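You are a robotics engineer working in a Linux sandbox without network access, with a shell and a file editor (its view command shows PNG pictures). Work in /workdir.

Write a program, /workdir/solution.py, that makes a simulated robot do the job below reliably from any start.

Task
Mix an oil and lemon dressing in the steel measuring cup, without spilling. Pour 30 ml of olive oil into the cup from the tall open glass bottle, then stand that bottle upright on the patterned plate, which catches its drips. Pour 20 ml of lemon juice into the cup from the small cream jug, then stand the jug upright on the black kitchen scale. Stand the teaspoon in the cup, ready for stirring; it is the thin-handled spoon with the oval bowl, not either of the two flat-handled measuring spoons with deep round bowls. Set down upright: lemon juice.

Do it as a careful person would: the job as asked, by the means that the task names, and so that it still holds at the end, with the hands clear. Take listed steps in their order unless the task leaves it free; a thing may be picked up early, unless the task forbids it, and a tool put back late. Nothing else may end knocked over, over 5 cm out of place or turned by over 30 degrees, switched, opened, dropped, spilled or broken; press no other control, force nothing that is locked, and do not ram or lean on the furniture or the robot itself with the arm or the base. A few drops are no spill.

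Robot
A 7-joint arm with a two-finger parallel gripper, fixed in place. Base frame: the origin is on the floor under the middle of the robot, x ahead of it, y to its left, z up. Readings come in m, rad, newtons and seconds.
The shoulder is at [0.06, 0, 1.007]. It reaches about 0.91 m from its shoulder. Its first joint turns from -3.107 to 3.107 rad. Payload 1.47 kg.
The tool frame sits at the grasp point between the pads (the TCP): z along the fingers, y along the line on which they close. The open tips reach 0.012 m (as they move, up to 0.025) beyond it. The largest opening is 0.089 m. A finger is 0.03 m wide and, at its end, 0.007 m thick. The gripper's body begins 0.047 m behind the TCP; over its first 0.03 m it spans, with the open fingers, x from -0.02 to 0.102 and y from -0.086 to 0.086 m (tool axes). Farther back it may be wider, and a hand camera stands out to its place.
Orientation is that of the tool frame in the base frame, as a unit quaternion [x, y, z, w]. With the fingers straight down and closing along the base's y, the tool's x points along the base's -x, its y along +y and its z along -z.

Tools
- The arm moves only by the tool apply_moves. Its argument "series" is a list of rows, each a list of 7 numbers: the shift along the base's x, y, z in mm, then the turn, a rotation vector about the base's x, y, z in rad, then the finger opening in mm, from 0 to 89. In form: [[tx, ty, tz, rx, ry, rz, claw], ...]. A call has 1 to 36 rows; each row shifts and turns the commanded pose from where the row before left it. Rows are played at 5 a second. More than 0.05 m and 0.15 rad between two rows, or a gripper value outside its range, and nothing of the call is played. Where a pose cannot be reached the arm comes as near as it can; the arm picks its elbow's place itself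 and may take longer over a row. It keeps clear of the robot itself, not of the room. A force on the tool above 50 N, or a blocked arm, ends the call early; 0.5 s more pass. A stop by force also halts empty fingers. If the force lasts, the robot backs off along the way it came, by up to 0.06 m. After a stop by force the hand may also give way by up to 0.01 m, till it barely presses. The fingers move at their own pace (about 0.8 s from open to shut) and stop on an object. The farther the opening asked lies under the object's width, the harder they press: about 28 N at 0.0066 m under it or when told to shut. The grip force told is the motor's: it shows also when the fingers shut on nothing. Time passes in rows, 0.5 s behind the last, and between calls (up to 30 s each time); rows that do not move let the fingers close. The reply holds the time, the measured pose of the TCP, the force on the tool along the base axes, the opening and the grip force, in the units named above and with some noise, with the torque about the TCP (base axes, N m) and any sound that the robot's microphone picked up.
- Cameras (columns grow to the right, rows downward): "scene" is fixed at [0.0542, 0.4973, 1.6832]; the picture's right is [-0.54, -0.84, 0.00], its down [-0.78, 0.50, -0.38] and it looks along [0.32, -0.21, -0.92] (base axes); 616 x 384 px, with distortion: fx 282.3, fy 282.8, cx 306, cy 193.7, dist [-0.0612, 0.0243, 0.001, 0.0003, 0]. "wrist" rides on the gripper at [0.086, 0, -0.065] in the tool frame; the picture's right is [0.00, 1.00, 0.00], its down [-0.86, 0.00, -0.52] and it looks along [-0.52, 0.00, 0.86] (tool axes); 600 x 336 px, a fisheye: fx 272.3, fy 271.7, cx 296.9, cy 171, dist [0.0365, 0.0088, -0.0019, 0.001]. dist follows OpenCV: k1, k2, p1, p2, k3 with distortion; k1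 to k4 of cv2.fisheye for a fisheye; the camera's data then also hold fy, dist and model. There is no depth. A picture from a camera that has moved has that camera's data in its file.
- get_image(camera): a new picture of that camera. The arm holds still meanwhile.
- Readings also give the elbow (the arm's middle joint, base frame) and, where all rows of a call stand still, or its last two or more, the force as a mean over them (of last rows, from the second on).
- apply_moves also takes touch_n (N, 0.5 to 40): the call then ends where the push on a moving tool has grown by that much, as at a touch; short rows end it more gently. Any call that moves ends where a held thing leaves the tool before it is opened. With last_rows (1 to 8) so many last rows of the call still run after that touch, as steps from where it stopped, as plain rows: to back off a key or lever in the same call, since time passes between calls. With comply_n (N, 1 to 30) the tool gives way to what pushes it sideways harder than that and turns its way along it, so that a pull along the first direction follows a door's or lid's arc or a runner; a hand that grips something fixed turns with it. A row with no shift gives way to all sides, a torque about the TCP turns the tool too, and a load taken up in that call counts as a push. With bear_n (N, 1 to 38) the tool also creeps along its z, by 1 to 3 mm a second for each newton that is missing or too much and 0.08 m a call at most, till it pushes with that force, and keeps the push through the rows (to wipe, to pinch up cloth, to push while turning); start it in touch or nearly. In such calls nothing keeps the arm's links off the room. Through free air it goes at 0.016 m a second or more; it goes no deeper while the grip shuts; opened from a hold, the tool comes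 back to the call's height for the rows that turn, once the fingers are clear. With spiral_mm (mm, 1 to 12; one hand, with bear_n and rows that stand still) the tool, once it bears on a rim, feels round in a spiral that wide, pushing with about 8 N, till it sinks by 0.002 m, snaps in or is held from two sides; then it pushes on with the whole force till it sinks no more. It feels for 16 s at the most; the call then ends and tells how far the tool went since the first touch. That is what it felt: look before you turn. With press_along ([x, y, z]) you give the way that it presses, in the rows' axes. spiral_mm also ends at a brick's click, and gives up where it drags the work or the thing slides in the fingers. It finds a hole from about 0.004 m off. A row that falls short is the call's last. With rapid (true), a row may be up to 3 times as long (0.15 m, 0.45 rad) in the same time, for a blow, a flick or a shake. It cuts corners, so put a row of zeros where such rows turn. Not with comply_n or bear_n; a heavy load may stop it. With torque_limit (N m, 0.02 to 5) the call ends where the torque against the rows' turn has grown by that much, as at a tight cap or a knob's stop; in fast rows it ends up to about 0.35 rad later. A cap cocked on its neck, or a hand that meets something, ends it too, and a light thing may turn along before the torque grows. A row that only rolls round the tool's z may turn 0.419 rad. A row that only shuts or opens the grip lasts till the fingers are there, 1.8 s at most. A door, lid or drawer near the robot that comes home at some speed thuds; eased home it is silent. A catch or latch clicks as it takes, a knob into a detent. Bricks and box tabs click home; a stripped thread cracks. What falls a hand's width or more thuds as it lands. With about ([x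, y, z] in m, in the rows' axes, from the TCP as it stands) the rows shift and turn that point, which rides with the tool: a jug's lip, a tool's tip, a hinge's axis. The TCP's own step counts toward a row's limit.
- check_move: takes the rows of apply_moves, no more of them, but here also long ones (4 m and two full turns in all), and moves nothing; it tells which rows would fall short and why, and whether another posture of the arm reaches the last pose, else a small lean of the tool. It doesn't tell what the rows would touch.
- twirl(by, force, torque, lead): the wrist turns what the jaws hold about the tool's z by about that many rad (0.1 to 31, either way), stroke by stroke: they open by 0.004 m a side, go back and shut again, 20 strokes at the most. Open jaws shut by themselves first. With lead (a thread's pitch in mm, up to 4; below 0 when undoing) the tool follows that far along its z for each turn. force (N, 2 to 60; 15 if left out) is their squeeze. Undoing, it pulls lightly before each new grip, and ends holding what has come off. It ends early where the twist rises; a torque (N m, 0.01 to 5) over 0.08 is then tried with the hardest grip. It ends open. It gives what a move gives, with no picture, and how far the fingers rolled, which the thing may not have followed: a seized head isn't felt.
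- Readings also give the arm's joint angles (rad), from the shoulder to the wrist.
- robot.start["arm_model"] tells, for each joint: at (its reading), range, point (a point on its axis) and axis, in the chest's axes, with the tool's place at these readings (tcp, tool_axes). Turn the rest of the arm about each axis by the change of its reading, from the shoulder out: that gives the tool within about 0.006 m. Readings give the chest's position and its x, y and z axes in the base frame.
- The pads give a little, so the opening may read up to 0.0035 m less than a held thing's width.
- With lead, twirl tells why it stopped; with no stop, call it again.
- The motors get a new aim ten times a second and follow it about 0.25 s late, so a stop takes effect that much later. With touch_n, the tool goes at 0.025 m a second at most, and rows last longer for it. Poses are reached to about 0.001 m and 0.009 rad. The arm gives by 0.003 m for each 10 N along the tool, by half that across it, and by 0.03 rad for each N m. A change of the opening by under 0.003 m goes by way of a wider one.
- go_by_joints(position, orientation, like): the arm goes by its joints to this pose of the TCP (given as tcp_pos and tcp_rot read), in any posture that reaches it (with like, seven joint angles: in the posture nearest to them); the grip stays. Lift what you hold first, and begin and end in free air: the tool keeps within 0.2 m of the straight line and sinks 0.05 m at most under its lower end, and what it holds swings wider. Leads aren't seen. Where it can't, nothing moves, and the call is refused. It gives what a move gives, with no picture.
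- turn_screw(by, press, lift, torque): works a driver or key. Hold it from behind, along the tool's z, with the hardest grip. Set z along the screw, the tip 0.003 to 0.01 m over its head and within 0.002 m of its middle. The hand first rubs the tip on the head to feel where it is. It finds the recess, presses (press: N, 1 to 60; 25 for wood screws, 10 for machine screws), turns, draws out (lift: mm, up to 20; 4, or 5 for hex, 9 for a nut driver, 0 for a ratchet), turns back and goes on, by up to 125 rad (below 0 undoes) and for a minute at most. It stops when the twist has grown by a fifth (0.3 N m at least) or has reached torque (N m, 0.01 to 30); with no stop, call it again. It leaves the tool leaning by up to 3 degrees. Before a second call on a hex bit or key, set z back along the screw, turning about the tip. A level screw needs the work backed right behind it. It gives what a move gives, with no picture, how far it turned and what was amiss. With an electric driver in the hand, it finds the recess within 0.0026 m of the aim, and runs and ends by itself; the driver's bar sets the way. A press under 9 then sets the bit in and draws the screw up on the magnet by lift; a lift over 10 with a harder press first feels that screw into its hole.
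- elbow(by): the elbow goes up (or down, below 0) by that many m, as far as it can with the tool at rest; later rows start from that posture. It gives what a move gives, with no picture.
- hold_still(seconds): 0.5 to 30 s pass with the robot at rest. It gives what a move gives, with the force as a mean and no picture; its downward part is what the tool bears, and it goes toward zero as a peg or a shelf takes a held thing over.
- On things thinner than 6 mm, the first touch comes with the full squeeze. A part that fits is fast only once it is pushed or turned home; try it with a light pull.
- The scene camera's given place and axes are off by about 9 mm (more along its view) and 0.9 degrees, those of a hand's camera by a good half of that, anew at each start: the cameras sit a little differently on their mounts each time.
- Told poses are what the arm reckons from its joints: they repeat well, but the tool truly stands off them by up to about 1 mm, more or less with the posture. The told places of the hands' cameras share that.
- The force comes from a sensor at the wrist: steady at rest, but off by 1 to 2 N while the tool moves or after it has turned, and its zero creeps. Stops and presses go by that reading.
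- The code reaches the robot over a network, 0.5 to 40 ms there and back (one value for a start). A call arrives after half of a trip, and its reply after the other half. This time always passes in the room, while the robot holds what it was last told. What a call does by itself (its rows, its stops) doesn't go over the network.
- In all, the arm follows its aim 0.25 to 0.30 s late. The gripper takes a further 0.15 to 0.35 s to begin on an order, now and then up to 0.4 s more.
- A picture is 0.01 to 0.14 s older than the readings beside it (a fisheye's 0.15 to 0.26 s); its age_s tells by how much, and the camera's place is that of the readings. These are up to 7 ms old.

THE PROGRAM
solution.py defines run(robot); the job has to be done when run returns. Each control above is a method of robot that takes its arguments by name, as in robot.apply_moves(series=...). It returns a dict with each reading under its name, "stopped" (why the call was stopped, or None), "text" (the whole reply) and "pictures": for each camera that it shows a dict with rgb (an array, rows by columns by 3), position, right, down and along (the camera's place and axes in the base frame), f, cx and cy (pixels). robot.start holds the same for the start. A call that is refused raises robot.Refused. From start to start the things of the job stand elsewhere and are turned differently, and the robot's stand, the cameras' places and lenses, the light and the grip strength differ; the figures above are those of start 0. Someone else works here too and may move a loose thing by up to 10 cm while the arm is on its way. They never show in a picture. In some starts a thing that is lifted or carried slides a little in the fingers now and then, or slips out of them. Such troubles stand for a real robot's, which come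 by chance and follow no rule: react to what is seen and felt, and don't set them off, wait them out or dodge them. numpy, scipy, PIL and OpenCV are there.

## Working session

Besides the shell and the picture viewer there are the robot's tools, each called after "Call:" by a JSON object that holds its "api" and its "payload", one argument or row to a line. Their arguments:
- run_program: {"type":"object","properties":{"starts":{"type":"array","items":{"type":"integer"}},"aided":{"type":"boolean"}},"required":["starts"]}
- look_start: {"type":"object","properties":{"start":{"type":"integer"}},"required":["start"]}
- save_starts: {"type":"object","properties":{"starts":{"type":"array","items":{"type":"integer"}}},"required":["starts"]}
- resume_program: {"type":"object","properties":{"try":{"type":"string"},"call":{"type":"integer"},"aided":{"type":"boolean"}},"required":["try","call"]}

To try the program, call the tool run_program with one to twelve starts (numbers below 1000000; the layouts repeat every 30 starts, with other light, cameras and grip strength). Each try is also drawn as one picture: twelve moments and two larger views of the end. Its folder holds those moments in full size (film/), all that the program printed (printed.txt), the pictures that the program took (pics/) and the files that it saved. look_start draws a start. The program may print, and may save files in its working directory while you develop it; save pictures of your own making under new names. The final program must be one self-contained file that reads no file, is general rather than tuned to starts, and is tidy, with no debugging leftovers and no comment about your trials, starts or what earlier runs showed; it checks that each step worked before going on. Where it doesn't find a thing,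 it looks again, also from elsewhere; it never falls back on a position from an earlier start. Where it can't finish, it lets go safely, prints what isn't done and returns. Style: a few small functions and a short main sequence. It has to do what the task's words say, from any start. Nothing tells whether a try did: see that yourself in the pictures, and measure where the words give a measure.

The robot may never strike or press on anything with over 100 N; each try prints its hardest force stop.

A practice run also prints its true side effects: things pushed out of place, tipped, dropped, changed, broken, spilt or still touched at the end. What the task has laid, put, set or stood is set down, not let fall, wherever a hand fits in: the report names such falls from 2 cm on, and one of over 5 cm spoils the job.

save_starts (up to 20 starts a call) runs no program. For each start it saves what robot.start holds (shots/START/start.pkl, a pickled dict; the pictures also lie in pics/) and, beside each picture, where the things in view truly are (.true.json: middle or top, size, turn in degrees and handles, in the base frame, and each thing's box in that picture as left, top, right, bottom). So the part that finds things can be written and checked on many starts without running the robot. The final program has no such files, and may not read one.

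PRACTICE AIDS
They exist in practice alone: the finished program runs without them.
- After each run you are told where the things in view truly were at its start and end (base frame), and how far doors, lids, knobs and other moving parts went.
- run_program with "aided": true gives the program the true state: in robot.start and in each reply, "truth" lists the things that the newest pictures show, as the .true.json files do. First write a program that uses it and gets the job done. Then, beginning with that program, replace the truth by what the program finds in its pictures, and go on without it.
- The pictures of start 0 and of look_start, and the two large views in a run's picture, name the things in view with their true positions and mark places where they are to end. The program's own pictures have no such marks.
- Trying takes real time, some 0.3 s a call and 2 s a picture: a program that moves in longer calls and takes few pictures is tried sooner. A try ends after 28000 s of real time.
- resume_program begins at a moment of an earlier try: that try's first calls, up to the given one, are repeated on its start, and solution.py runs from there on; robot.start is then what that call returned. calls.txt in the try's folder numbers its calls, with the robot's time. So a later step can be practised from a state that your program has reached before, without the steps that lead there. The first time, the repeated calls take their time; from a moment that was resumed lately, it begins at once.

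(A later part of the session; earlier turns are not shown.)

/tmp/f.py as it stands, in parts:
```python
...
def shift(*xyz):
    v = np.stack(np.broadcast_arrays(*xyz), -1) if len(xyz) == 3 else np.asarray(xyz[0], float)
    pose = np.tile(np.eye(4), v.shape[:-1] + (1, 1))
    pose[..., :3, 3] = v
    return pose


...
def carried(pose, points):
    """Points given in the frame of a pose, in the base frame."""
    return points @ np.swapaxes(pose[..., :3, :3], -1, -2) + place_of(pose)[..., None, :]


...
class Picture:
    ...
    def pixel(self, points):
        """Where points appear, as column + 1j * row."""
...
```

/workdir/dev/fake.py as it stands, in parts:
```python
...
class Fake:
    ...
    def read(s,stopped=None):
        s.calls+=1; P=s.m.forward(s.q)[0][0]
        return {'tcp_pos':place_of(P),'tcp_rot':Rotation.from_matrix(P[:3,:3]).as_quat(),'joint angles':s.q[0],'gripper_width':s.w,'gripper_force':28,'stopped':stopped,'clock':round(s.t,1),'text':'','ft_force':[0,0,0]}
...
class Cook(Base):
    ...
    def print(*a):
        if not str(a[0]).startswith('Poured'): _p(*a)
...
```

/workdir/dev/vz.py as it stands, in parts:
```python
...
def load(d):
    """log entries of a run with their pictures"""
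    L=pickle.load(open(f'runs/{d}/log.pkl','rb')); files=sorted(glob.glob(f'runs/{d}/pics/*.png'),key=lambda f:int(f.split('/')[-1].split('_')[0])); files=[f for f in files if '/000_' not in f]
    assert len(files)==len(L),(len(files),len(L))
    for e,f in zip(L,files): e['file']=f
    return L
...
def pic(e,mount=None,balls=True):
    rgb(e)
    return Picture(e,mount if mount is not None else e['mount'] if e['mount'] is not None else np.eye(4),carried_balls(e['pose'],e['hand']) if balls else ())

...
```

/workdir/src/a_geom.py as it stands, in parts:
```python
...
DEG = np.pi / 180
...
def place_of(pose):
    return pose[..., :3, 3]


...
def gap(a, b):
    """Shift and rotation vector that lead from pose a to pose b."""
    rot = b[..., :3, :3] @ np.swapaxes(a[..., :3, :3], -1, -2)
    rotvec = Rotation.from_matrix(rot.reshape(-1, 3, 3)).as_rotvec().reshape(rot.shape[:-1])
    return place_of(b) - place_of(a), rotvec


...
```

```bash
cd /workdir; cat dev/log.py; cat dev/n.py; cat dev/up.py; cat mk.sh; python3 dev/n.py 016 11 12 17 22
```

```text
import pickle, traceback
np.set_printoptions(precision=4, suppress=True, linewidth=170)
def truth_poses(truth):
    T={x['name']:x for x in truth}; out={}
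    for key,n,off,add in (('bottle','olive oil bottle',0,0),('cup','steel measuring cup',0.015,0),('jug','lemon juice jug',-0.019,np.pi),('plate','salad plate',0,0),('scale','kitchen scale pan',0,np.pi/2),('spoon','teaspoon',0.0477,0),('salt','salt dish',0,0)):
        if n in T:
            t=T[n]; c=t.get('centre',t.get('top')); z=t['foot_top_z'][0] if 'foot_top_z' in t and key!='scale' else COUNTER
            out[key]=shift(c[0],c[1],z)@turn(Z,t['yaw']*DEG)@shift(off,0,0)@turn(Z,add)@shift(-0.0177*(key=='scale'),0,0)
    if 'kitchen scale' in T and 'scale' not in out:
        t=T['kitchen scale']; out['scale']=shift(*t['centre'][:2],COUNTER)@turn(Z,t['yaw']*DEG+np.pi/2)
    return out
LOG=[]; NOTES=[]; TRUE={}; C=[]
def where(k=2): return '/'.join(f.name for f in traceback.extract_stack()[:-k] if f.filename==traceback.extract_stack()[-1].filename and f.name not in('run','run0','<lambda>','<module>','attempt','look','<genexpr>','wrapper'))
def note(*a): NOTES.append('%3d %5.0f '%(len(LOG)-1,C[0].arm.reading['clock'])+' '.join(('%.2f'%x if isinstance(x,float) else str(x)) for x in a))
def wrap(cls,name,after):
    f=getattr(cls,name)
    def wrapper(s,*a,**k):
        r=f(s,*a,**k)
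        try: after(s,r,*a,**k)
        except Exception: NOTES.append(traceback.format_exc()[-200:])
        return r
    setattr(cls,name,wrapper)
def on_shoot(a,p):
    c=C[0]; r=a.reading; new=truth_poses(r.get('truth') or [])
    for n,P in new.items():
        if n in TRUE and n!=c.held and TRUE[n] is not None and norm(place_of(P)-place_of(TRUE[n]))>0.004: note('TRUTH moved',n,(1000*(place_of(P)-place_of(TRUE[n]))).round())
    TRUE.update(new)
    if c.held: TRUE[c.held]=None
    LOG.append(dict({k:v for k,v in p.items() if k!='rgb'},cam='wrist',tag=where(3),truth=r.get('truth'),true={k:v for k,v in TRUE.items() if v is not None},poses=dict(c.poses),held=c.held,grip=c.grip,first_grip=c.first_grip,hand=c.hand(),pose=a.pose,mount=c.mount,read={k:v for k,v in r.items() if k not in('pictures','truth','arm_model')}))
wrap(Arm,'shoot',on_shoot)
M=[0,0]
wrap(Shape,'search',lambda s,r,*a:M.__setitem__(0,r[1]))
def on_pick(s,r,*a):
    M[1]=r[1]
    if s is CLOSE_UPS['spoon']: note('spoon in cup',float(r[1]))
wrap(Shape,'pick',on_pick)
def on_find(c,r,name,*a):
    e=''
    if TRUE.get(name) is not None and name in c.poses: st,rv=gap(TRUE[name],c.poses[name]); e='err %.0fmm'%(1000*norm(st[:2]))+(' %.0fd'%(rv[2]/DEG) if name in('jug','cup','spoon') else '')
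    note('find',where(3)[-26:],name,float(M[0]),'' if r else 'NOT FOUND',e)
wrap(Kitchen,'find',on_find)
G=[None]
def on_hold(c,r,p):
    if c.grip is not G[0] and c.grip is not c.first_grip or not c.firm or M[1]<.42: note('hold',c.held,float(M[1]),'firm' if c.firm else 'LOOSE','dz %.0f'%(1000*(c.grip[2,3]-c.first_grip[2,3])),(gap(c.first_grip,c.grip)[1]/DEG).round(1),'w %.1f'%(1000*c.arm.width()))
    G[0]=c.grip
wrap(Kitchen,'check_hold',on_hold)
wrap(Liquid,'add',lambda l,r,*pour:setattr(l,'last',pour))
def on_compare(l,r,h,loss):
    pour=getattr(l,'last',None); l.last=None
    note('pour %.2f %.2fs'%pour if pour else 'level '+l.vessel,'h',float(h*1000),'tint',float(loss[l.absorbs]),'-> %.1f+-%.1f onset %.2f+-%.2f tau %.1f'%(l.poured.mean(),l.poured.std(),l.onsets.mean(),l.onsets.std(),l.times.mean())); LOG[-1].update(pour=pour,level=(h,loss),est=l.poured.mean(),cup=C[0].poses['cup'])
wrap(Liquid,'compare',on_compare)
rel0=Cook.release
def release(c,rest):
    P=c.held_pose(); lean=norm(P[:2,2]); note('release',c.held,'lean %.1f height %.1f'%(lean/DEG,1000*(P[2,3]-FOOT*lean-rest[2,3]))); rel0(c,rest)
Cook.release=release
wrap(Arm,'play',lambda a,r,*x,**k:r and note('stop',where(3)[-30:],r[:40],np.round(a.reading['ft_force'],1)))
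wrap(Cook,'__init__',lambda c,r,robot:(C.append(c),TRUE.update(truth_poses(robot.start.get('truth') or []))))
T0=Trouble.__init__
def tinit(s,*a):
    T0(s,*a); w=where(2)
    if not w.endswith('keep'): note('TROUBLE',w[-50:],*a)
Trouble.__init__=tinit
def display(c):
    place=c.poses['scale']@shift(-0.085,0,0); c.poses['display']=place; FOOTPRINTS['display']=[]; model=c.arm.model; n=3000; here=np.tile(c.arm.joints(),(n,1))
    try:
        poses=place@pointing(uniform(-.9,.9,n),uniform(50,85,n)*DEG)@turn(Z,uniform(0,np.pi,n))@shift(0,0,-uniform(.2,.32,n))@inv(CAMERA); q,err=model.reach(here,poses,20,1e-3)
        r=Routes(model,q,cost=norm(q-here,axis=1)); r.keep((err<1e-3)&(model.freedom(q)>.15)&(model.clearance(q,c.obstacles())>.04)); c.arm.swing(r.best().q[0],c.obstacles()); c.look()
    except Trouble: note('no display view')
    del c.poses['display']
run0=run
def run(robot):
    try: run0(robot)
    except Exception: print(traceback.format_exc()[-600:])
    finally: pickle.dump(LOG,open('log.pkl','wb')); open('notes.txt','w').write('\n'.join(NOTES)+'\n')
import sys,re
# condensed notes: python3 dev/n.py RUN START... 
run=sys.argv[1]
for s in sys.argv[2:]:
    print('==',s)
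    for l in open(f'runs/{run}_start{s}/notes.txt'):
        m=re.search(r' find \S+ (\w+) (\d\.\d+) (NOT FOUND)? ?(?:err (\d+)mm)?(?: (-?\d+)d)?',l)
        if m and not m[3] and float(m[2])>=.42 and int(m[4] or 0)<7 and abs(int(m[5] or 0))<8: continue
        l=re.sub(r'stopped in row (\d+): the force on the tool',r'r\1',l)
        l=re.sub(r'\S*/(\w+/\w+/\w+)',r'\1',l)
        print(re.sub(' +',' ',l.rstrip()))

import pickle
def run(robot):
    arm=Arm(robot); seen={}
    arm.swing(np.array([0,-.7,0,1.3,0,.35,0]),ANYTHING)
    for a in (-1,0,1):
        arm.swing(np.array([a,-.7,0,1.3,0,-.15,0]),ANYTHING); arm.shoot()
        for t in arm.reading['truth']: seen[t['name']]=t
    pickle.dump(seen,open('seen.pkl','wb'))
cat src/a_geom.py src/b_see.py src/b_things.py src/c_plan.py src/d_arm.py src/e_kitchen.py src/e_liquid.py src/f_task.py "$@"
== 11
 15 100 level bottle h 2.90 tint -0.01 -> 0.0+-0.0 onset 84.10+-0.41 tau 4.6
 17 116 pour 84.81 2.45s h 10.20 tint 0.05 -> 18.2+-1.1 onset 83.74+-0.17 tau 4.2
 19 132 pour 85.23 1.15s h 13.40 tint 0.05 -> 26.9+-1.1 onset 83.82+-0.15 tau 4.3
 21 146 pour 85.19 0.00s h 14.20 tint 0.05 -> 29.0+-1.0 onset 83.90+-0.13 tau 4.2
 23 161 pour 85.08 0.00s h 14.80 tint 0.05 -> 30.3+-1.0 onset 83.89+-0.13 tau 4.3
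 25 182 stop put/let_down/glide r22 [ 0. -0.1 -4.2]
 26 182 release bottle lean 0.2 height -0.4
 29 197 TROUBLE pick_up/take/plan
 33 238 stop turn_jug/let_down/glide r9 [ 0.4 0. -2.5]
 34 238 release jug lean 0.0 height -0.3
 41 305 level jug h 14.90 tint 0.05 -> 0.0+-0.0 onset 68.04+-1.36 tau 1.2
 43 321 pour 70.61 1.70s h 16.90 tint 0.19 -> 7.9+-1.3 onset 67.96+-0.52 tau 1.2
 45 337 pour 73.72 2.30s h 20.90 tint 0.16 -> 19.4+-1.5 onset 67.84+-0.50 tau 1.2
 46 346 hold jug 0.77 firm dz -1 [-1.4 -0.1 0.3] w 72.8
 47 359 stop put/let_down/glide r23 [ 0.2 -0.2 -2.2]
 48 359 release jug lean 0.1 height -0.5
 53 393 stop pick_up/take/glide r10 [ 0. -0.3 0.4]
 54 398 TROUBLE stand_spoon/pick_up/take the spoon slipped out of the fingers
 66 475 stop pick_up/take/glide r11 [-0.5 -0.2 0.6]
 66 478 TROUBLE stand_spoon/pick_up/take the fingers did not close on the spoon
 66 488 TRUTH moved spoon [22. -5. 0.]
 75 502 find survey/identify spoon 0.73 err 12mm 7d
 78 559 stop pick_up/take/glide r10 [-0.4 0.1 0.5]
 82 591 spoon in cup 0.69
== 12
 15 102 level bottle h 3.30 tint -0.04 -> 0.0+-0.0 onset 84.11+-0.42 tau 4.6
 17 119 pour 84.81 2.45s h 7.90 tint 0.06 -> 12.7+-1.0 onset 84.00+-0.14 tau 4.5
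 19 134 pour 85.71 1.40s h 12.90 tint 0.06 -> 25.6+-1.1 onset 84.07+-0.17 tau 4.8
 21 145 hold bottle 0.72 firm dz -1 [ 0.4 -0. 0. ] w 62.0
 21 148 pour 85.52 0.20s h 13.60 tint 0.06 -> 27.7+-1.0 onset 84.26+-0.16 tau 4.6
 23 163 pour 85.33 0.60s h 14.30 tint 0.06 -> 28.8+-1.1 onset 84.37+-0.30 tau 4.6
 24 165 hold bottle 0.78 firm dz -1 [ 0.9 -0. 0. ] w 61.2
 25 180 pour 85.27 2.45s h 15.70 tint 0.06 -> 32.6+-1.3 onset 84.06+-0.16 tau 4.8
 27 202 stop put/let_down/glide r22 [ 0.3 0.4 -4.3]
 28 202 release bottle lean 0.1 height 0.9
 37 263 level jug h 16.50 tint 0.08 -> 0.0+-0.0 onset 68.01+-1.30 tau 1.2
 39 279 pour 70.79 1.25s h 18.80 tint 0.22 -> 10.5+-1.9 onset 67.24+-0.68 tau 1.2
 41 294 pour 73.41 0.95s h 21.30 tint 0.24 -> 18.2+-1.9 onset 67.46+-0.60 tau 1.2
 43 305 hold jug 0.74 firm dz 8 [ 7.7 -4.8 -1.8] w 70.0
 43 308 pour 73.32 0.50s h 22.10 tint 0.19 -> 20.0+-1.9 onset 67.26+-0.60 tau 1.3
 45 330 stop put/let_down/glide r23 [ 0. -0.3 0.5]
 46 330 release jug lean 0.3 height -2.3
 51 371 stop pick_up/take/glide r10 [0. 0.1 0.7]
 51 376 stop take/go/glide stopped in row 10: the held thing left t [0. 0.1 0.4]
 51 376 TROUBLE pick_up/take/go the arm stopped: stopped in row 10: the held thing left the tool; the commanded pose is now the measured one
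 51 384 TRUTH moved spoon [ 1. -21. -3.]
 60 398 find survey/identify spoon 0.41 err 3mm 2d
 63 452 stop pick_up/take/glide r10 [ 0.2 -0.3 1. ]
 67 484 spoon in cup 0.77
== 17
 9 68 TROUBLE pick_up/take/swing the arm would not move: it found no way there; nothing moved
 18 87 find survey/identify cup 0.39 err 1mm -2d
 25 168 level bottle h 2.70 tint -0.06 -> 0.0+-0.0 onset 84.10+-0.43 tau 4.6
 27 180 hold bottle 0.66 firm dz 3 [2.6 0. 0. ] w 61.2
 27 183 pour 85.17 1.25s h 7.90 tint 0.06 -> 12.7+-1.0 onset 84.06+-0.19 tau 4.6
 29 199 pour 85.38 1.70s h 13.20 tint 0.06 -> 26.1+-1.1 onset 83.91+-0.19 tau 4.7
 31 214 pour 85.02 1.15s h 14.10 tint 0.06 -> 28.5+-1.1 onset 83.90+-0.12 tau 4.8
 33 231 pour 84.87 2.45s h 15.10 tint 0.06 -> 30.7+-1.2 onset 83.76+-0.10 tau 5.1
 34 241 hold bottle 0.47 firm dz 18 [5.7 0. 0. ] w 61.2
 35 250 hold bottle 0.64 firm dz 13 [ 4.1 0. -0. ] w 61.2
 35 253 stop put/let_down/glide r6 [-0.1 0.1 -6.6]
 36 253 hold bottle 0.55 firm dz 17 [ 4.5 0. -0. ] w 61.2
 36 259 stop put/let_down/glide r21 [ 0. 0.3 -3.7]
 37 259 release bottle lean 1.2 height 0.4
 39 270 find set_down/confirm plate 0.40 err 2mm
 40 274 TROUBLE pick_up/take/plan
 44 320 stop turn_jug/let_down/glide r8 [-0.6 0.2 -2.3]
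 45 320 release jug lean 0.2 height -0.4
 52 373 hold jug 0.80 firm dz 2 [-1. -1.7 -1.2] w 71.3
 52 376 level jug h 15.10 tint 0.06 -> 0.0+-0.0 onset 68.01+-1.49 tau 1.2
 54 392 pour 69.76 1.85s h 16.20 tint 0.16 -> 5.6+-1.4 onset 67.91+-0.52 tau 1.2
 56 409 pour 73.10 2.15s h 19.80 tint 0.18 -> 16.1+-1.5 onset 68.03+-0.51 tau 1.2
 58 421 hold jug 0.74 firm dz 8 [ 7.5 -3.4 -1.4] w 69.6
 58 425 pour 74.01 0.70s h 23.50 tint 0.19 -> 26.5+-1.9 onset 65.52+-0.80 tau 1.2
 60 447 stop put/let_down/glide r24 [-0.1 -0.2 -0.2]
 61 447 release jug lean 0.3 height -2.3
 66 490 stop pick_up/take/glide r10 [-0.1 -0.2 0.2]
 67 501 stop find_again/go/glide stopped in row 11: the held thing left t [ 1.5 -0.4 -0.4]
 67 501 TROUBLE stand_spoon/find_again/go the arm stopped: stopped in row 11: the held thing left the tool; the commanded pose is now the measured one
 76 518 find survey/identify spoon 0.30 err 102mm -54d
 79 574 stop pick_up/take/glide r9 [ 0. -0.2 0.6]
 83 604 spoon in cup 0.74
== 22
 8 20 find survey/identify jug 0.57 err 2mm 139d
 10 67 TROUBLE take/line_up/plan
 19 90 find survey/identify jug 0.58 err 3mm 138d
 26 178 level bottle h 3.60 tint -0.03 -> 0.0+-0.0 onset 84.10+-0.42 tau 4.6
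 28 195 pour 84.74 2.45s h 8.90 tint 0.04 -> 15.0+-1.1 onset 83.82+-0.16 tau 4.4
 30 211 pour 85.21 2.20s h 13.60 tint 0.05 -> 27.2+-1.1 onset 83.87+-0.14 tau 4.4
 32 226 pour 85.15 0.15s h 14.40 tint 0.04 -> 29.3+-1.0 onset 83.89+-0.13 tau 4.4
 34 247 stop put/let_down/glide r22 [ 0. -0.1 -4. ]
 35 247 release bottle lean 0.2 height 0.3
 38 262 TROUBLE pick_up/take/plan
 42 296 stop turn_jug/let_down/glide r8 [ 0. -0.5 -2.4]
 43 296 release jug lean 0.0 height -0.3
 48 330 hold jug 0.83 firm dz 4 [ 0.9 -1.5 -1.4] w 71.2
 50 351 hold jug 0.78 firm dz 7 [ 2.2 -4.2 -1.4] w 70.4
 50 355 level jug h 13.70 tint 0.04 -> 0.0+-0.0 onset 68.01+-1.36 tau 1.2
 52 369 pour 69.82 1.00s h 15.60 tint 0.12 -> 6.5+-1.5 onset 67.44+-0.62 tau 1.2
 54 385 pour 72.88 1.95s h 18.70 tint 0.15 -> 15.7+-1.6 onset 67.83+-0.56 tau 1.2
 56 400 pour 74.01 0.40s h 20.10 tint 0.12 -> 19.4+-1.5 onset 67.82+-0.52 tau 1.2
 58 421 stop put/let_down/glide r23 [ 0.3 0.6 -0.6]
 59 421 release jug lean 0.3 height -0.2
 64 463 stop pick_up/take/glide r10 [-0.3 -0.4 0.5]
 65 469 TROUBLE stand_spoon/pick_up/take the spoon slipped out of the fingers
 77 548 stop pick_up/take/glide r10 [-0.2 0.3 0.6]
 78 553 TROUBLE stand_spoon/pick_up/take the spoon slipped out of the fingers
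 87 575 find survey/identify spoon 0.37 err 4mm -0d
 88 609 find tand_spoon/pick_up/confirm spoon 0.41 err 3mm 2d
 90 633 stop pick_up/take/glide r10 [-0.2 0.2 0.8]
 94 664 spoon in cup 0.53
```

```bash
cd /workdir; ls runs | tail -30
```

```text
014_start23
014_start24
014_start25
014_start26
014_start27
014_start29
015_start1
015_start10
015_start13
015_start15
015_start2
015_start22
015_start27
015_start3
015_start4
015_start5
015_start7
015_start9
016_start0
016_start11
016_start12
016_start14
016_start16
016_start17
016_start22
016_start3
016_start6
016_start7
016_start8
016_start9
```

```bash
cd /workdir; cat > dev/sp.py <<'E'
import sys,pickle,numpy as np
sys.path.insert(0,'dev')
exec(open('src/a_geom.py').read())
np.set_printoptions(precision=1,suppress=True,linewidth=170)
run=sys.argv[1]
for s in sys.argv[2:]:
    L=pickle.load(open(f'runs/{run}_start{s}/log.pkl','rb'))
    print('==',s)
    for i,l in enumerate(L):
        if l['held']=='spoon':
            g=l['grip']; prev=L[i-1]
            e=''
            if prev['held']!='spoon' and 'spoon' in prev['true']:
                T=prev['true']['spoon']; P=prev['poses']['spoon']; e=('true-vs-est',1000*place_of(inv(P)@T),gap(P,T)[1][2]/DEG)
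            print(i,l['tag'][-30:],'w %.1f f %.0f'%(1000*l['read']['gripper_width'],l['read']['gripper_force']),'grip',1000*place_of(g),'z',g[:3,2]*100,e)
E
python3 dev/sp.py 016 11 12 17 22 0 6 9 14 16; cat runs/016_start11/calls.txt | sed -n '1,3p'; grep -n "left\|thud\|sound" runs/016_start{11,12,17,22}/calls.txt | head -20
```

```text
== 11
54 stand_spoon/pick_up/take w 2.8 f 25 grip [-73.8  -0.   26. ] z [ -3.6   0.1 -99.9] ('true-vs-est', array([ 2.3, -0.3,  0. ]), np.float64(0.07868829772155757))
79 stand_spoon/pick_up/take w 8.4 f 28 grip [-74.   -0.1  25.5] z [  -0.     0.2 -100. ] ('true-vs-est', array([ 1.9, -0.3, -3. ]), np.float64(-0.20078283012762466))
80 stand_spoon/find_again w 8.4 f 28 grip [-74.   -0.1  25.5] z [  -0.     0.2 -100. ] 
81 stand_spoon w 8.4 f 28 grip [-74.   -0.1  25.5] z [  -0.     0.2 -100. ] 
== 12
64 stand_spoon/pick_up/take w 8.4 f 26 grip [-74.5   0.   26.9] z [ 10.5  -0.  -99.4] ('true-vs-est', array([ 1.3, -1.3, -3. ]), np.float64(-1.2219135845119011))
65 stand_spoon/find_again w 8.4 f 27 grip [-74.5   0.   26.9] z [ 10.5  -0.  -99.4] 
66 stand_spoon w 8.4 f 27 grip [-74.5   0.   26.9] z [ 10.5  -0.  -99.4] 
== 17
67 stand_spoon/pick_up/take w 8.4 f 28 grip [-74.1  -0.   25.8] z [   1.7    0.1 -100. ] ('true-vs-est', array([ 0.4, -2. ,  0. ]), np.float64(0.016367401934410122))
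80 stand_spoon/pick_up/take w 2.9 f 25 grip [-73.9   0.1  25.8] z [  -1.9   -0.4 -100. ] ('true-vs-est', array([ 2. , -0.7, -4. ]), np.float64(0.7053385287730076))
81 stand_spoon/find_again w 2.9 f 25 grip [-73.9   0.1  25.8] z [  -1.9   -0.4 -100. ] 
82 stand_spoon w 2.9 f 25 grip [-73.9   0.1  25.8] z [  -1.9   -0.4 -100. ] 
== 22
65 stand_spoon/pick_up/take w 2.7 f 25 grip [-73.9   0.   25.9] z [  -2.5   -0.1 -100. ] ('true-vs-est', array([ 2.2, -0.2,  0. ]), np.float64(0.3038591068469708))
78 stand_spoon/pick_up/take w 2.7 f 25 grip [-73.8  -0.1  26.2] z [ -4.3   0.5 -99.9] ('true-vs-est', array([ 2.9, -0.8, -3. ]), np.float64(-0.10334767284840915))
91 stand_spoon/pick_up/take w 8.3 f 28 grip [-74.    0.3  25.8] z [  -0.6   -1.2 -100. ] ('true-vs-est', array([  0.2,  -1.7, -11. ]), np.float64(-0.9897153831708364))
92 stand_spoon/find_again w 8.3 f 28 grip [-74.    0.3  25.8] z [  -0.6   -1.2 -100. ] 
93 stand_spoon w 8.3 f 28 grip [-74.    0.3  25.8] z [  -0.6   -1.2 -100. ] 
== 0
54 stand_spoon/pick_up/take w 8.4 f 28 grip [-74.    0.1  25.6] z [   0.4   -0.5 -100. ] ('true-vs-est', array([ 0.9, -0.6,  0. ]), np.float64(0.13857259895851112))
55 stand_spoon/find_again w 8.4 f 28 grip [-74.    0.1  25.6] z [   0.4   -0.5 -100. ] 
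56 stand_spoon w 8.4 f 28 grip [-74.    0.1  25.6] z [   0.4   -0.5 -100. ] 
== 6
52 stand_spoon/pick_up/take w 8.3 f 27 grip [-74.    0.1  25.6] z [   0.6   -0.2 -100. ] ('true-vs-est', array([1.7, 0.5, 0. ]), np.float64(0.17676444734556446))
53 stand_spoon/find_again w 8.3 f 28 grip [-74.    0.1  25.6] z [   0.6   -0.2 -100. ] 
54 stand_spoon w 8.3 f 28 grip [-74.    0.1  25.6] z [   0.6   -0.2 -100. ] 
== 9
52 stand_spoon/pick_up/take w 8.3 f 28 grip [-74.1  -0.1  25.7] z [   1.1    0.4 -100. ] ('true-vs-est', array([ 3. , -0.9,  0. ]), np.float64(0.07181495270097797))
53 stand_spoon/find_again w 8.3 f 28 grip [-74.1  -0.1  25.7] z [   1.1    0.4 -100. ] 
54 stand_spoon w 8.3 f 28 grip [-74.1  -0.1  25.7] z [   1.1    0.4 -100. ] 
== 14
62 stand_spoon/pick_up/take w 2.9 f 25 grip [-73.9   0.   25.9] z [  -2.4   -0.  -100. ] ('true-vs-est', array([ 5.7,  0.7, -1. ]), np.float64(0.4622034962009494))
63 stand_spoon/find_again w 2.9 f 25 grip [-73.9   0.   25.9] z [  -2.4   -0.  -100. ] 
64 stand_spoon w 2.9 f 25 grip [-73.9   0.   25.9] z [  -2.4   -0.  -100. ] 
== 16
69 stand_spoon/pick_up/take w 8.1 f 23 grip [-73.2  -0.1  27.6] z [-15.3   0.3 -98.8] ('true-vs-est', array([ 2.3, -1.1,  0. ]), np.float64(0.7967089202050366))
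70 stand_spoon/find_again w 8.1 f 23 grip [-73.2  -0.1  27.6] z [-15.3   0.3 -98.8] 
71 stand_spoon w 8.1 f 22 grip [-73.2  -0.1  27.6] z [-15.3   0.3 -98.8] 
1 1.2 s apply_moves
2 2.7 s go_by_joints
3 4.3 s go_by_joints
```

```bash
cd /workdir; cat dev/ix.py; python3 dev/ix.py 3 0.8 016_11:53,54,66 016_22:64,65,78 016_17:66,67,80
```

```text
# pictures by index with the believed outlines: python3 dev/ix.py cols scale RUN_startS:i,j,k ...
exec(open('/workdir/dev/vz.py').read())
c,k=int(sys.argv[1]),float(sys.argv[2]); ims=[]
for a in sys.argv[3:]:
    d,ii=a.split(':'); L=load(d.replace('_','_start'))
    for i in map(int,ii.split(',')):
        e=L[i]; p=pic(e,balls=False); items=[]
        if e['held'] in CLOSE_UPS:
            g=L[i+1]['grip'] if i+1<len(L) and L[i+1]['held']==e['held'] else e['grip']
            if e['held']!='spoon': items=[(Shape.__new__(Shape),None,None)][:0]+[(CLOSE_UPS[e['held']],p.tool@inv(g),(0,255,0))]
        im=overlay(p,items,k,1.2); cv2.putText(im,'%s %d %s'%(d,i,e['tag'][-22:]),(5,14),0,0.45,(0,255,255),1); ims.append(im)
while len(ims)%c: ims.append(ims[0]*0)
cv2.imwrite('v/s.png',np.vstack([np.hstack(ims[i:i+c]) for i in range(0,len(ims),c)]))
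```

View /workdir/v/s.png

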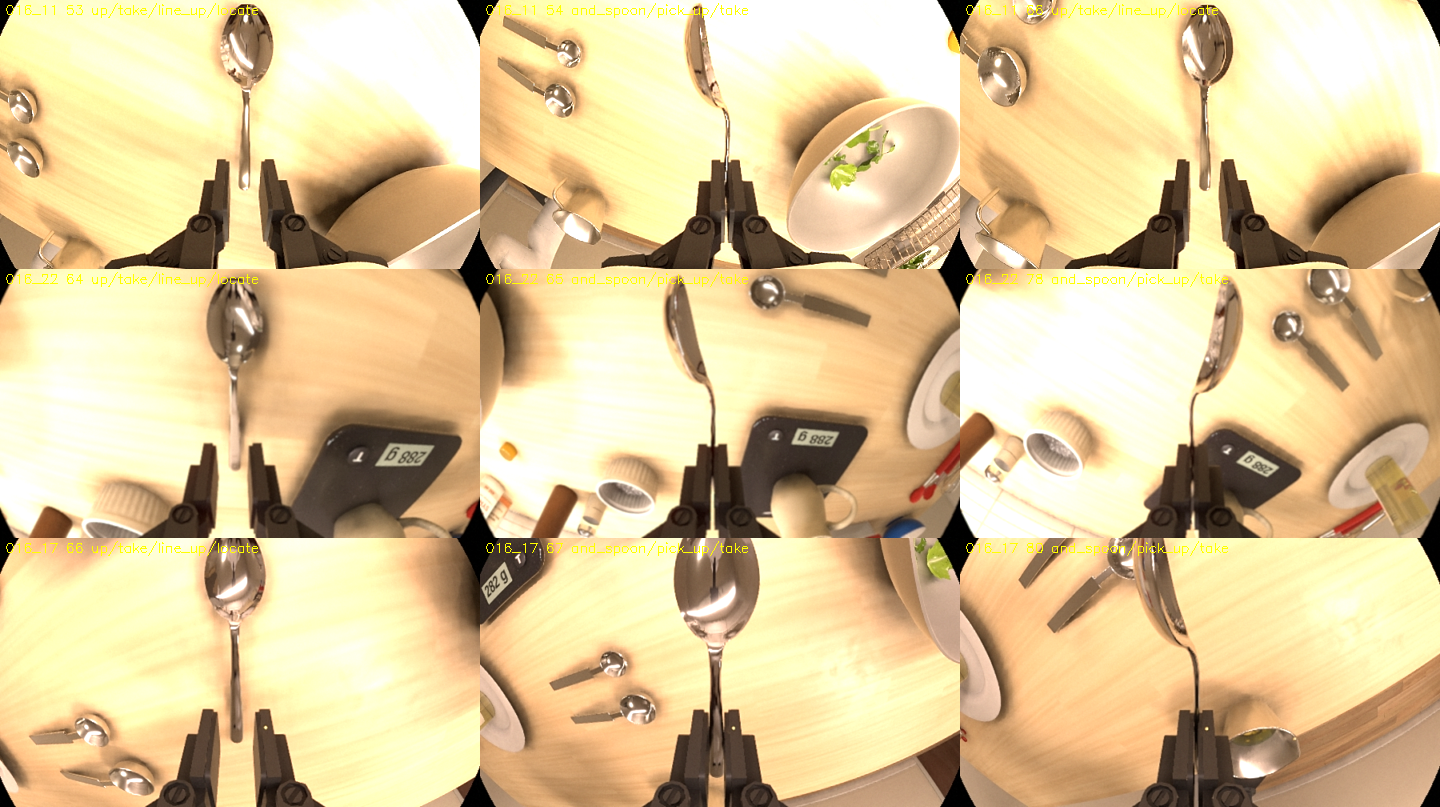

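```bash
cd /workdir; for s in 9 14 6 8 0 16 3 7; do echo == $s; grep -h " pour \| level \| hold " runs/016_start$s/notes.txt | sed 's/ tint [-0-9.]*//; s/  */ /g; s/ firm//; s/ tau.*//' | awk '/level bottle/{a=1} a' | head -28; done
```

```text
== 9
 15 106 level bottle h 3.50 -> 0.0+-0.0 onset 84.11+-0.41
 17 123 pour 84.76 2.45s h 8.20 -> 13.4+-1.1 onset 83.92+-0.15
 18 125 hold bottle 0.74 dz 0 [-0.1 -0. 0. ] w 62.3
 19 136 hold bottle 0.70 dz 1 [ 0.1 0. -0. ] w 61.6
 20 150 hold bottle 0.72 dz 5 [-1.1 0. 0. ] w 61.2
 21 166 pour 85.12 2.05s h 10.90 -> 20.3+-1.3 onset 84.16+-0.13
 23 181 pour 85.23 1.05s h 12.70 -> 24.8+-1.3 onset 84.12+-0.16
 25 195 pour 85.44 0.75s h 16.10 -> 33.1+-1.5 onset 83.86+-0.15
 26 204 hold bottle 0.67 dz 7 [-2.5 0. 0. ] w 61.2
 36 272 hold jug 0.62 dz 3 [-1.8 -2.1 -0.2] w 71.6
 37 287 level jug h 14.90 -> 0.0+-0.0 onset 68.05+-1.38
 39 302 pour 70.00 1.40s h 16.30 -> 6.3+-1.4 onset 67.83+-0.57
 41 318 pour 73.40 1.45s h 18.80 -> 14.3+-1.6 onset 68.48+-0.57
 43 333 pour 74.49 1.10s h 22.30 -> 22.6+-1.8 onset 67.56+-0.60
 44 342 hold jug 0.67 dz 7 [-4.7 -5.3 0.5] w 70.6
== 14
 15 111 level bottle h 4.90 -> 0.0+-0.0 onset 84.09+-0.43
 17 127 pour 84.82 2.35s h 10.40 -> 18.7+-1.1 onset 83.70+-0.19
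 19 144 pour 84.82 2.45s h 12.20 -> 23.7+-1.1 onset 83.86+-0.09
 21 158 pour 85.44 0.15s h 13.30 -> 27.2+-1.2 onset 84.01+-0.14
 23 174 pour 85.00 2.45s h 16.00 -> 32.9+-1.3 onset 83.73+-0.09
 35 254 level jug h 14.10 -> 0.0+-0.0 onset 67.94+-1.34
 37 270 pour 70.43 2.05s h 15.40 -> 5.7+-1.3 onset 68.53+-0.50
 39 286 pour 73.92 1.60s h 17.90 -> 13.6+-1.6 onset 69.20+-0.57
 41 300 pour 75.49 0.65s h 20.60 -> 20.3+-1.4 onset 68.94+-0.53
== 6
 15 110 level bottle h 3.30 -> 0.0+-0.0 onset 84.10+-0.42
 17 126 pour 84.80 2.45s h 7.80 -> 12.5+-1.0 onset 84.01+-0.14
 18 128 hold bottle 0.78 dz 6 [-1.6 0. 0. ] w 61.2
 19 141 pour 85.37 1.65s h 12.00 -> 23.1+-1.1 onset 84.08+-0.18
 21 156 pour 85.52 0.75s h 14.00 -> 28.4+-1.1 onset 84.14+-0.14
 23 170 pour 85.53 0.00s h 14.20 -> 29.5+-1.0 onset 84.30+-0.15
 33 229 hold jug 0.63 dz 8 [ 9.8 -5.6 -2.5] w 69.8
 35 252 level jug h 14.20 -> 0.0+-0.0 onset 67.96+-1.35
 36 253 hold jug 0.70 dz 11 [18.8 -7.7 -2.8] w 69.5
 37 267 pour 69.72 1.10s h 14.00 -> 0.1+-0.4 onset 70.95+-1.44
 39 283 pour 73.88 1.25s h 17.10 -> 10.2+-1.2 onset 70.34+-0.52
 41 295 hold jug 0.63 dz 10 [20.1 -8.2 -3.3] w 69.1
 41 298 pour 76.32 1.45s h 18.30 -> 15.3+-1.6 onset 71.40+-0.60
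 43 315 pour 76.51 2.45s h 21.50 -> 22.9+-1.5 onset 69.67+-0.56
 45 329 hold jug 0.62 dz 6 [25. -8.8 -3.6] w 68.8
== 8
 15 105 level bottle h 3.50 -> 0.0+-0.0 onset 84.10+-0.43
 17 121 pour 84.92 2.00s h 7.50 -> 11.8+-1.0 onset 84.07+-0.15
 19 136 pour 85.89 1.20s h 12.40 -> 24.4+-1.2 onset 84.16+-0.18
 21 151 pour 85.72 0.30s h 13.40 -> 27.4+-1.1 onset 84.36+-0.17
 23 166 pour 85.48 0.80s h 14.30 -> 29.0+-1.1 onset 84.36+-0.11
 25 180 pour 85.52 0.00s h 14.80 -> 30.2+-0.9 onset 84.33+-0.11
 37 267 level jug h 14.30 -> 0.0+-0.0 onset 68.01+-1.40
 39 284 pour 70.38 2.45s h 17.10 -> 9.4+-1.4 onset 67.44+-0.53
 41 300 pour 73.44 1.55s h 19.40 -> 16.9+-1.5 onset 67.95+-0.50
 43 315 pour 74.11 0.25s h 19.20 -> 17.3+-1.6 onset 68.87+-0.63
 45 330 pour 74.82 0.90s h 21.80 -> 22.6+-1.6 onset 67.92+-0.53
== 0
 15 112 level bottle h 4.30 -> 0.0+-0.0 onset 84.10+-0.41
 17 128 pour 84.90 2.05s h 8.10 -> 13.2+-1.1 onset 83.99+-0.16
 18 130 hold bottle 0.76 dz 1 [ 1. -0. -0.] w 62.8
 19 141 hold bottle 0.67 dz 1 [ 0.8 -0. 0. ] w 62.0
 19 144 pour 85.19 2.10s h 11.80 -> 22.5+-1.1 onset 84.06+-0.14
 21 156 hold bottle 0.66 dz 2 [ 1. -0. 0.] w 61.6
 21 160 pour 85.11 1.40s h 12.90 -> 25.2+-1.2 onset 84.12+-0.16
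 23 174 pour 85.36 0.05s h 13.30 -> 26.4+-1.1 onset 84.34+-0.30
 25 188 pour 85.55 0.35s h 14.00 -> 28.3+-1.1 onset 84.37+-0.15
 26 190 hold bottle 0.76 dz 6 [-0.3 -0. 0. ] w 61.2
 27 205 pour 85.38 2.45s h 15.10 -> 30.8+-1.3 onset 84.28+-0.21
 28 212 hold bottle 0.65 dz 12 [-1.8 -0. 0. ] w 61.2
 38 277 hold jug 0.52 dz 7 [ 1.9 -3.8 -1.5] w 70.4
 39 292 level jug h 14.70 -> 0.0+-0.0 onset 67.99+-1.49
 41 308 pour 69.95 1.40s h 16.80 -> 7.9+-1.5 onset 67.27+-0.59
 43 324 pour 73.28 1.45s h 19.90 -> 17.2+-1.5 onset 67.61+-0.55
 45 340 pour 73.24 2.05s h 20.90 -> 19.6+-1.4 onset 67.43+-0.47
 47 356 hold jug 0.59 dz 10 [12.4 -5.1 -4.9] w 69.6
== 16
 15 113 level bottle h 4.60 -> 0.0+-0.0 onset 84.10+-0.41
 17 126 hold bottle 0.79 dz 0 [ 0.5 -0. 0. ] w 62.9
 17 130 pour 84.77 2.45s h 9.50 -> 16.4+-1.1 onset 83.78+-0.16
 19 147 pour 84.86 2.05s h 12.60 -> 24.4+-1.1 onset 83.74+-0.12
 21 162 pour 85.04 1.00s h 13.90 -> 28.1+-1.1 onset 83.83+-0.10
 22 164 hold bottle 0.78 dz 2 [-0.4 -0. -0. ] w 61.2
 23 178 pour 84.86 1.55s h 14.10 -> 28.3+-0.9 onset 84.09+-0.30
 25 193 pour 85.18 0.00s h 14.70 -> 29.8+-1.0 onset 84.01+-0.23
 27 211 hold bottle 0.62 dz 9 [-5.6 -0. 0. ] w 61.2
 44 330 level jug h 13.70 -> 0.0+-0.0 onset 67.99+-1.35
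 46 346 pour 70.73 1.35s h 16.20 -> 8.3+-1.4 onset 67.88+-0.57
 48 362 pour 73.90 1.60s h 19.60 -> 18.3+-1.5 onset 68.04+-0.55
 49 364 hold jug 0.73 dz 6 [-3.5 -5.9 2.9] w 70.8
 50 377 pour 73.86 0.00s h 19.60 -> 18.4+-1.4 onset 68.99+-1.11
 52 390 hold jug 0.67 dz 9 [-7. -7.8 3.5] w 69.9
 52 394 pour 74.37 2.45s h 19.60 -> 18.5+-1.4 onset 69.62+-1.10
 54 408 pour 75.48 0.00s h 19.10 -> 18.1+-1.4 onset 71.21+-1.40
 56 422 hold jug 0.67 dz 10 [-9.7 -7.8 4.6] w 69.6
 56 425 pour 76.37 2.45s h 19.40 -> 18.0+-1.4 onset 72.11+-1.34
 58 442 pour 77.33 2.45s h 19.50 -> 17.9+-1.4 onset 73.38+-1.61
 60 457 pour 78.64 0.15s h 21.40 -> 22.3+-1.9 onset 71.66+-0.73
 61 466 hold jug 0.68 dz 9 [-16.5 -6.1 6.5] w 69.3
== 3
 15 106 level bottle h 30.90 -> 0.0+-0.0 onset 84.10+-0.41
 17 122 pour 84.54 2.45s h 6.60 -> 9.7+-1.1 onset 83.91+-0.13
 19 134 hold bottle 0.72 dz 7 [-0.7 0. -0. ] w 63.2
 19 138 pour 85.39 1.95s h 11.60 -> 22.2+-1.1 onset 84.00+-0.16
 21 154 pour 84.89 2.45s h 13.40 -> 26.4+-1.2 onset 83.84+-0.14
 23 169 pour 85.12 0.75s h 13.40 -> 27.3+-1.2 onset 84.06+-0.21
 25 186 pour 84.98 2.45s h 14.50 -> 29.1+-1.2 onset 83.95+-0.11
 36 261 hold jug 0.57 dz 4 [-3.6 -6. 2.8] w 71.3
 37 272 hold jug 0.67 dz 7 [-4.6 -6.1 0.4] w 70.0
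 37 276 level jug h 13.60 -> 0.0+-0.0 onset 68.01+-1.53
 39 292 pour 69.34 2.45s h 14.00 -> 2.7+-1.4 onset 68.50+-0.60
 41 308 pour 73.15 1.25s h 17.60 -> 12.8+-1.4 onset 68.64+-0.49
 43 324 pour 74.70 1.15s h 20.00 -> 19.5+-1.4 onset 68.57+-0.49
== 7
 24 150 level bottle h 3.20 -> 0.0+-0.0 onset 84.09+-0.41
 25 151 hold bottle 0.68 dz 12 [-2. 0. 0.] w 61.2
 26 166 pour 84.54 2.45s h 4.70 -> 5.3+-1.0 onset 84.19+-0.10
 28 181 pour 85.46 2.15s h 10.60 -> 19.6+-1.1 onset 84.22+-0.13
 30 194 hold bottle 0.65 dz 15 [-3. 0. 0.] w 61.2
 30 197 pour 85.60 1.95s h 14.60 -> 29.7+-1.1 onset 84.18+-0.13
 42 284 hold jug 0.71 dz 2 [-0.2 -2.5 0.5] w 71.1
 42 288 level jug h 15.20 -> 0.0+-0.0 onset 68.00+-1.52
 44 303 pour 69.99 1.45s h 16.20 -> 5.5+-1.4 onset 68.09+-0.55
 45 304 hold jug 0.66 dz 7 [-2.6 -5. -0.5] w 69.9
 46 318 pour 72.29 1.75s h 18.90 -> 13.1+-1.5 onset 68.13+-0.57
 48 333 pour 74.20 1.15s h 21.20 -> 19.7+-1.5 onset 68.04+-0.52
```

```bash
cd /workdir; cat dev/disp.py | head -30; python3 dev/disp.py 016 0 6 9 11 12 14 16 17 22
```

```text
# scale displays of a run: python3 dev/disp.py RUN START...
exec(open('/workdir/dev/vz.py').read())
rows=[]
for S in sys.argv[2:]:
    L=load(f'{sys.argv[1]}_start{S}'); ims=[]
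    for i,e in enumerate(L):
        if 'display' in e['tag']:
            p=pic(e,balls=False); P=e['poses']['scale']
            y,x=np.meshgrid(np.linspace(.04,-.04,200),np.linspace(-.066,-.104,95))
            px=p.pixel(carried(P,np.dstack([x,y,0*x+.018]).reshape(-1,3))).reshape(x.shape)
            im=cv2.remap(e['rgb'][...,::-1].copy(),px.real.astype('f4'),px.imag.astype('f4'),cv2.INTER_CUBIC)
            cv2.putText(im,'%s:%d'%(S,i),(2,11),0,0.4,(0,255,0),1); ims.append(im)
    while len(ims)<3: ims.insert(0,np.zeros((95,200,3),'u1'))
    rows.append(np.hstack(ims[-3:]))
if len(rows)%2: rows.append(rows[0]*0)
cv2.imwrite('v/s.png',np.vstack([np.hstack(rows[i:i+2]) for i in range(0,len(rows),2)]))
```

```bash
cd /workdir; cat > dev/disp.py <<'E'
# scale displays (jug on it) in the later pictures of a run: python3 dev/disp.py RUN START...
exec(open('/workdir/dev/vz.py').read())
rows=[]
for S in sys.argv[2:]:
    L=load(f'{sys.argv[1]}_start{S}'); ims=[]; c=[]
    last=max([i for i,e in enumerate(L) if e['held']=='jug'] or [len(L)])
    for i,e in enumerate(L):
        if i>last and 'scale' in e['poses']:
            p=pic(e,balls=False); P=e['poses']['scale']; m=place_of(P@shift(-.085,0,.018)); ray=m-p.position; px=p.pixel(m)
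            if 25<px.real<575 and 20<px.imag<316 and ray@p.axes[:,2]>0: c.append((norm(ray)**2/-ray[2],i))
    for _,i in sorted(c)[:3]:
            e=L[i]; p=pic(e,balls=False); P=e['poses']['scale']
            y,x=np.meshgrid(np.linspace(.045,-.045,150),np.linspace(-.064,-.106,70))
            px=p.pixel(carried(P,np.dstack([x,y,0*x+.018]).reshape(-1,3))).reshape(x.shape)
            im=cv2.remap(e['rgb'][...,::-1].copy(),px.real.astype('f4'),px.imag.astype('f4'),cv2.INTER_CUBIC)
            cv2.putText(im,'%s:%d'%(S,i),(2,10),0,0.4,(0,255,0),1); ims.append(im)
    while len(ims)<3: ims.append(np.zeros((70,150,3),'u1'))
    rows.append(np.hstack(ims))
while len(rows)%3: rows.append(rows[0]*0)
cv2.imwrite('v/s.png',np.vstack([np.hstack(rows[i:i+3]) for i in range(0,len(rows),3)]))
E
python3 dev/disp.py 016 0 6 9 11 12 14 16 17 22; ls dev; cat dev/t_lev.py | head -40
```

```text
base.py
cal0.py
cal1.py
cal2.py
cal3.py
common.py
db.pkl
db.py
disp.py
e1.py
e2.py
e3.py
e4.py
e5.py
e6.py
e7.py
fake.py
found_0.pkl
found_1.pkl
ih.py
ix.py
jm.pkl
jm.py
kin.py
lev.py
lev015.pkl
log.py
lv.py
lv2.py
lv3.py
lv4.py
lv5.py
lv6.py
n.py
offl.py
ov.py
sh.py
sp.py
st.py
sv.py
t_e4.py
t_find.py
t_hb.py
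t_hj.py
t_hold.py
t_id.py
t_ih.py
t_lev.py
t_loc.py
t_match.py
t_roll.py
t_sp.py
tune.py
tune2.py
tune3.py
up.py
vz.py
weigh.py
zc.py
# replay of the level filter on run 015
exec(open('/workdir/dev/vz.py').read()); exec(open('src/e_liquid.py').read())
import re
src=open('src/f_task.py').read(); mk=re.search(r'    oil = Liquid.*?(?=    steps)',src,re.S)[0]
G={1:(29,23),2:(31,21),3:(34,None),4:(30,20),5:(32,19),7:(29,None),9:(38,None),10:(31,20),13:(27,26),15:(30,24),22:(30,None),27:(30,21)}
D=pickle.load(open('dev/lev015.pkl','rb')); SER={}; E={'bottle':[],'jug':[]}
for d in D: SER.setdefault((d['S'],d['n']),[]).append(d)
for (S,n),ds in SER.items():
    if n=='bottle': exec('if 1:\n'+mk)
    l=oil if n=='bottle' else juice; juice.before=oil.poured.mean(); l.new_view(); print(S,n,end=' ')
    for d in ds:
        if d['pour']: print('[%.1f]'%l.next_tilt(),end=''); l.add(*d['pour'])
        h,loss=read_level(pic(d['e']),place_of(d['seen'])); l.compare(h,loss); print(' %.1f/%.2f->%.1f+-%.1f'%(h*1000,loss[l.absorbs],l.poured.mean(),l.poured.std()),end=' ')
    g=G[S][n=='jug']; t=g and g/(1.03 if n=='jug' else .915); print(' TRUE',t and round(t,1))
    if t: E[n].append(l.poured.mean()-t)
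for n in E: print(n,np.round(E[n],1),np.mean(E[n]),np.std(E[n]))
```

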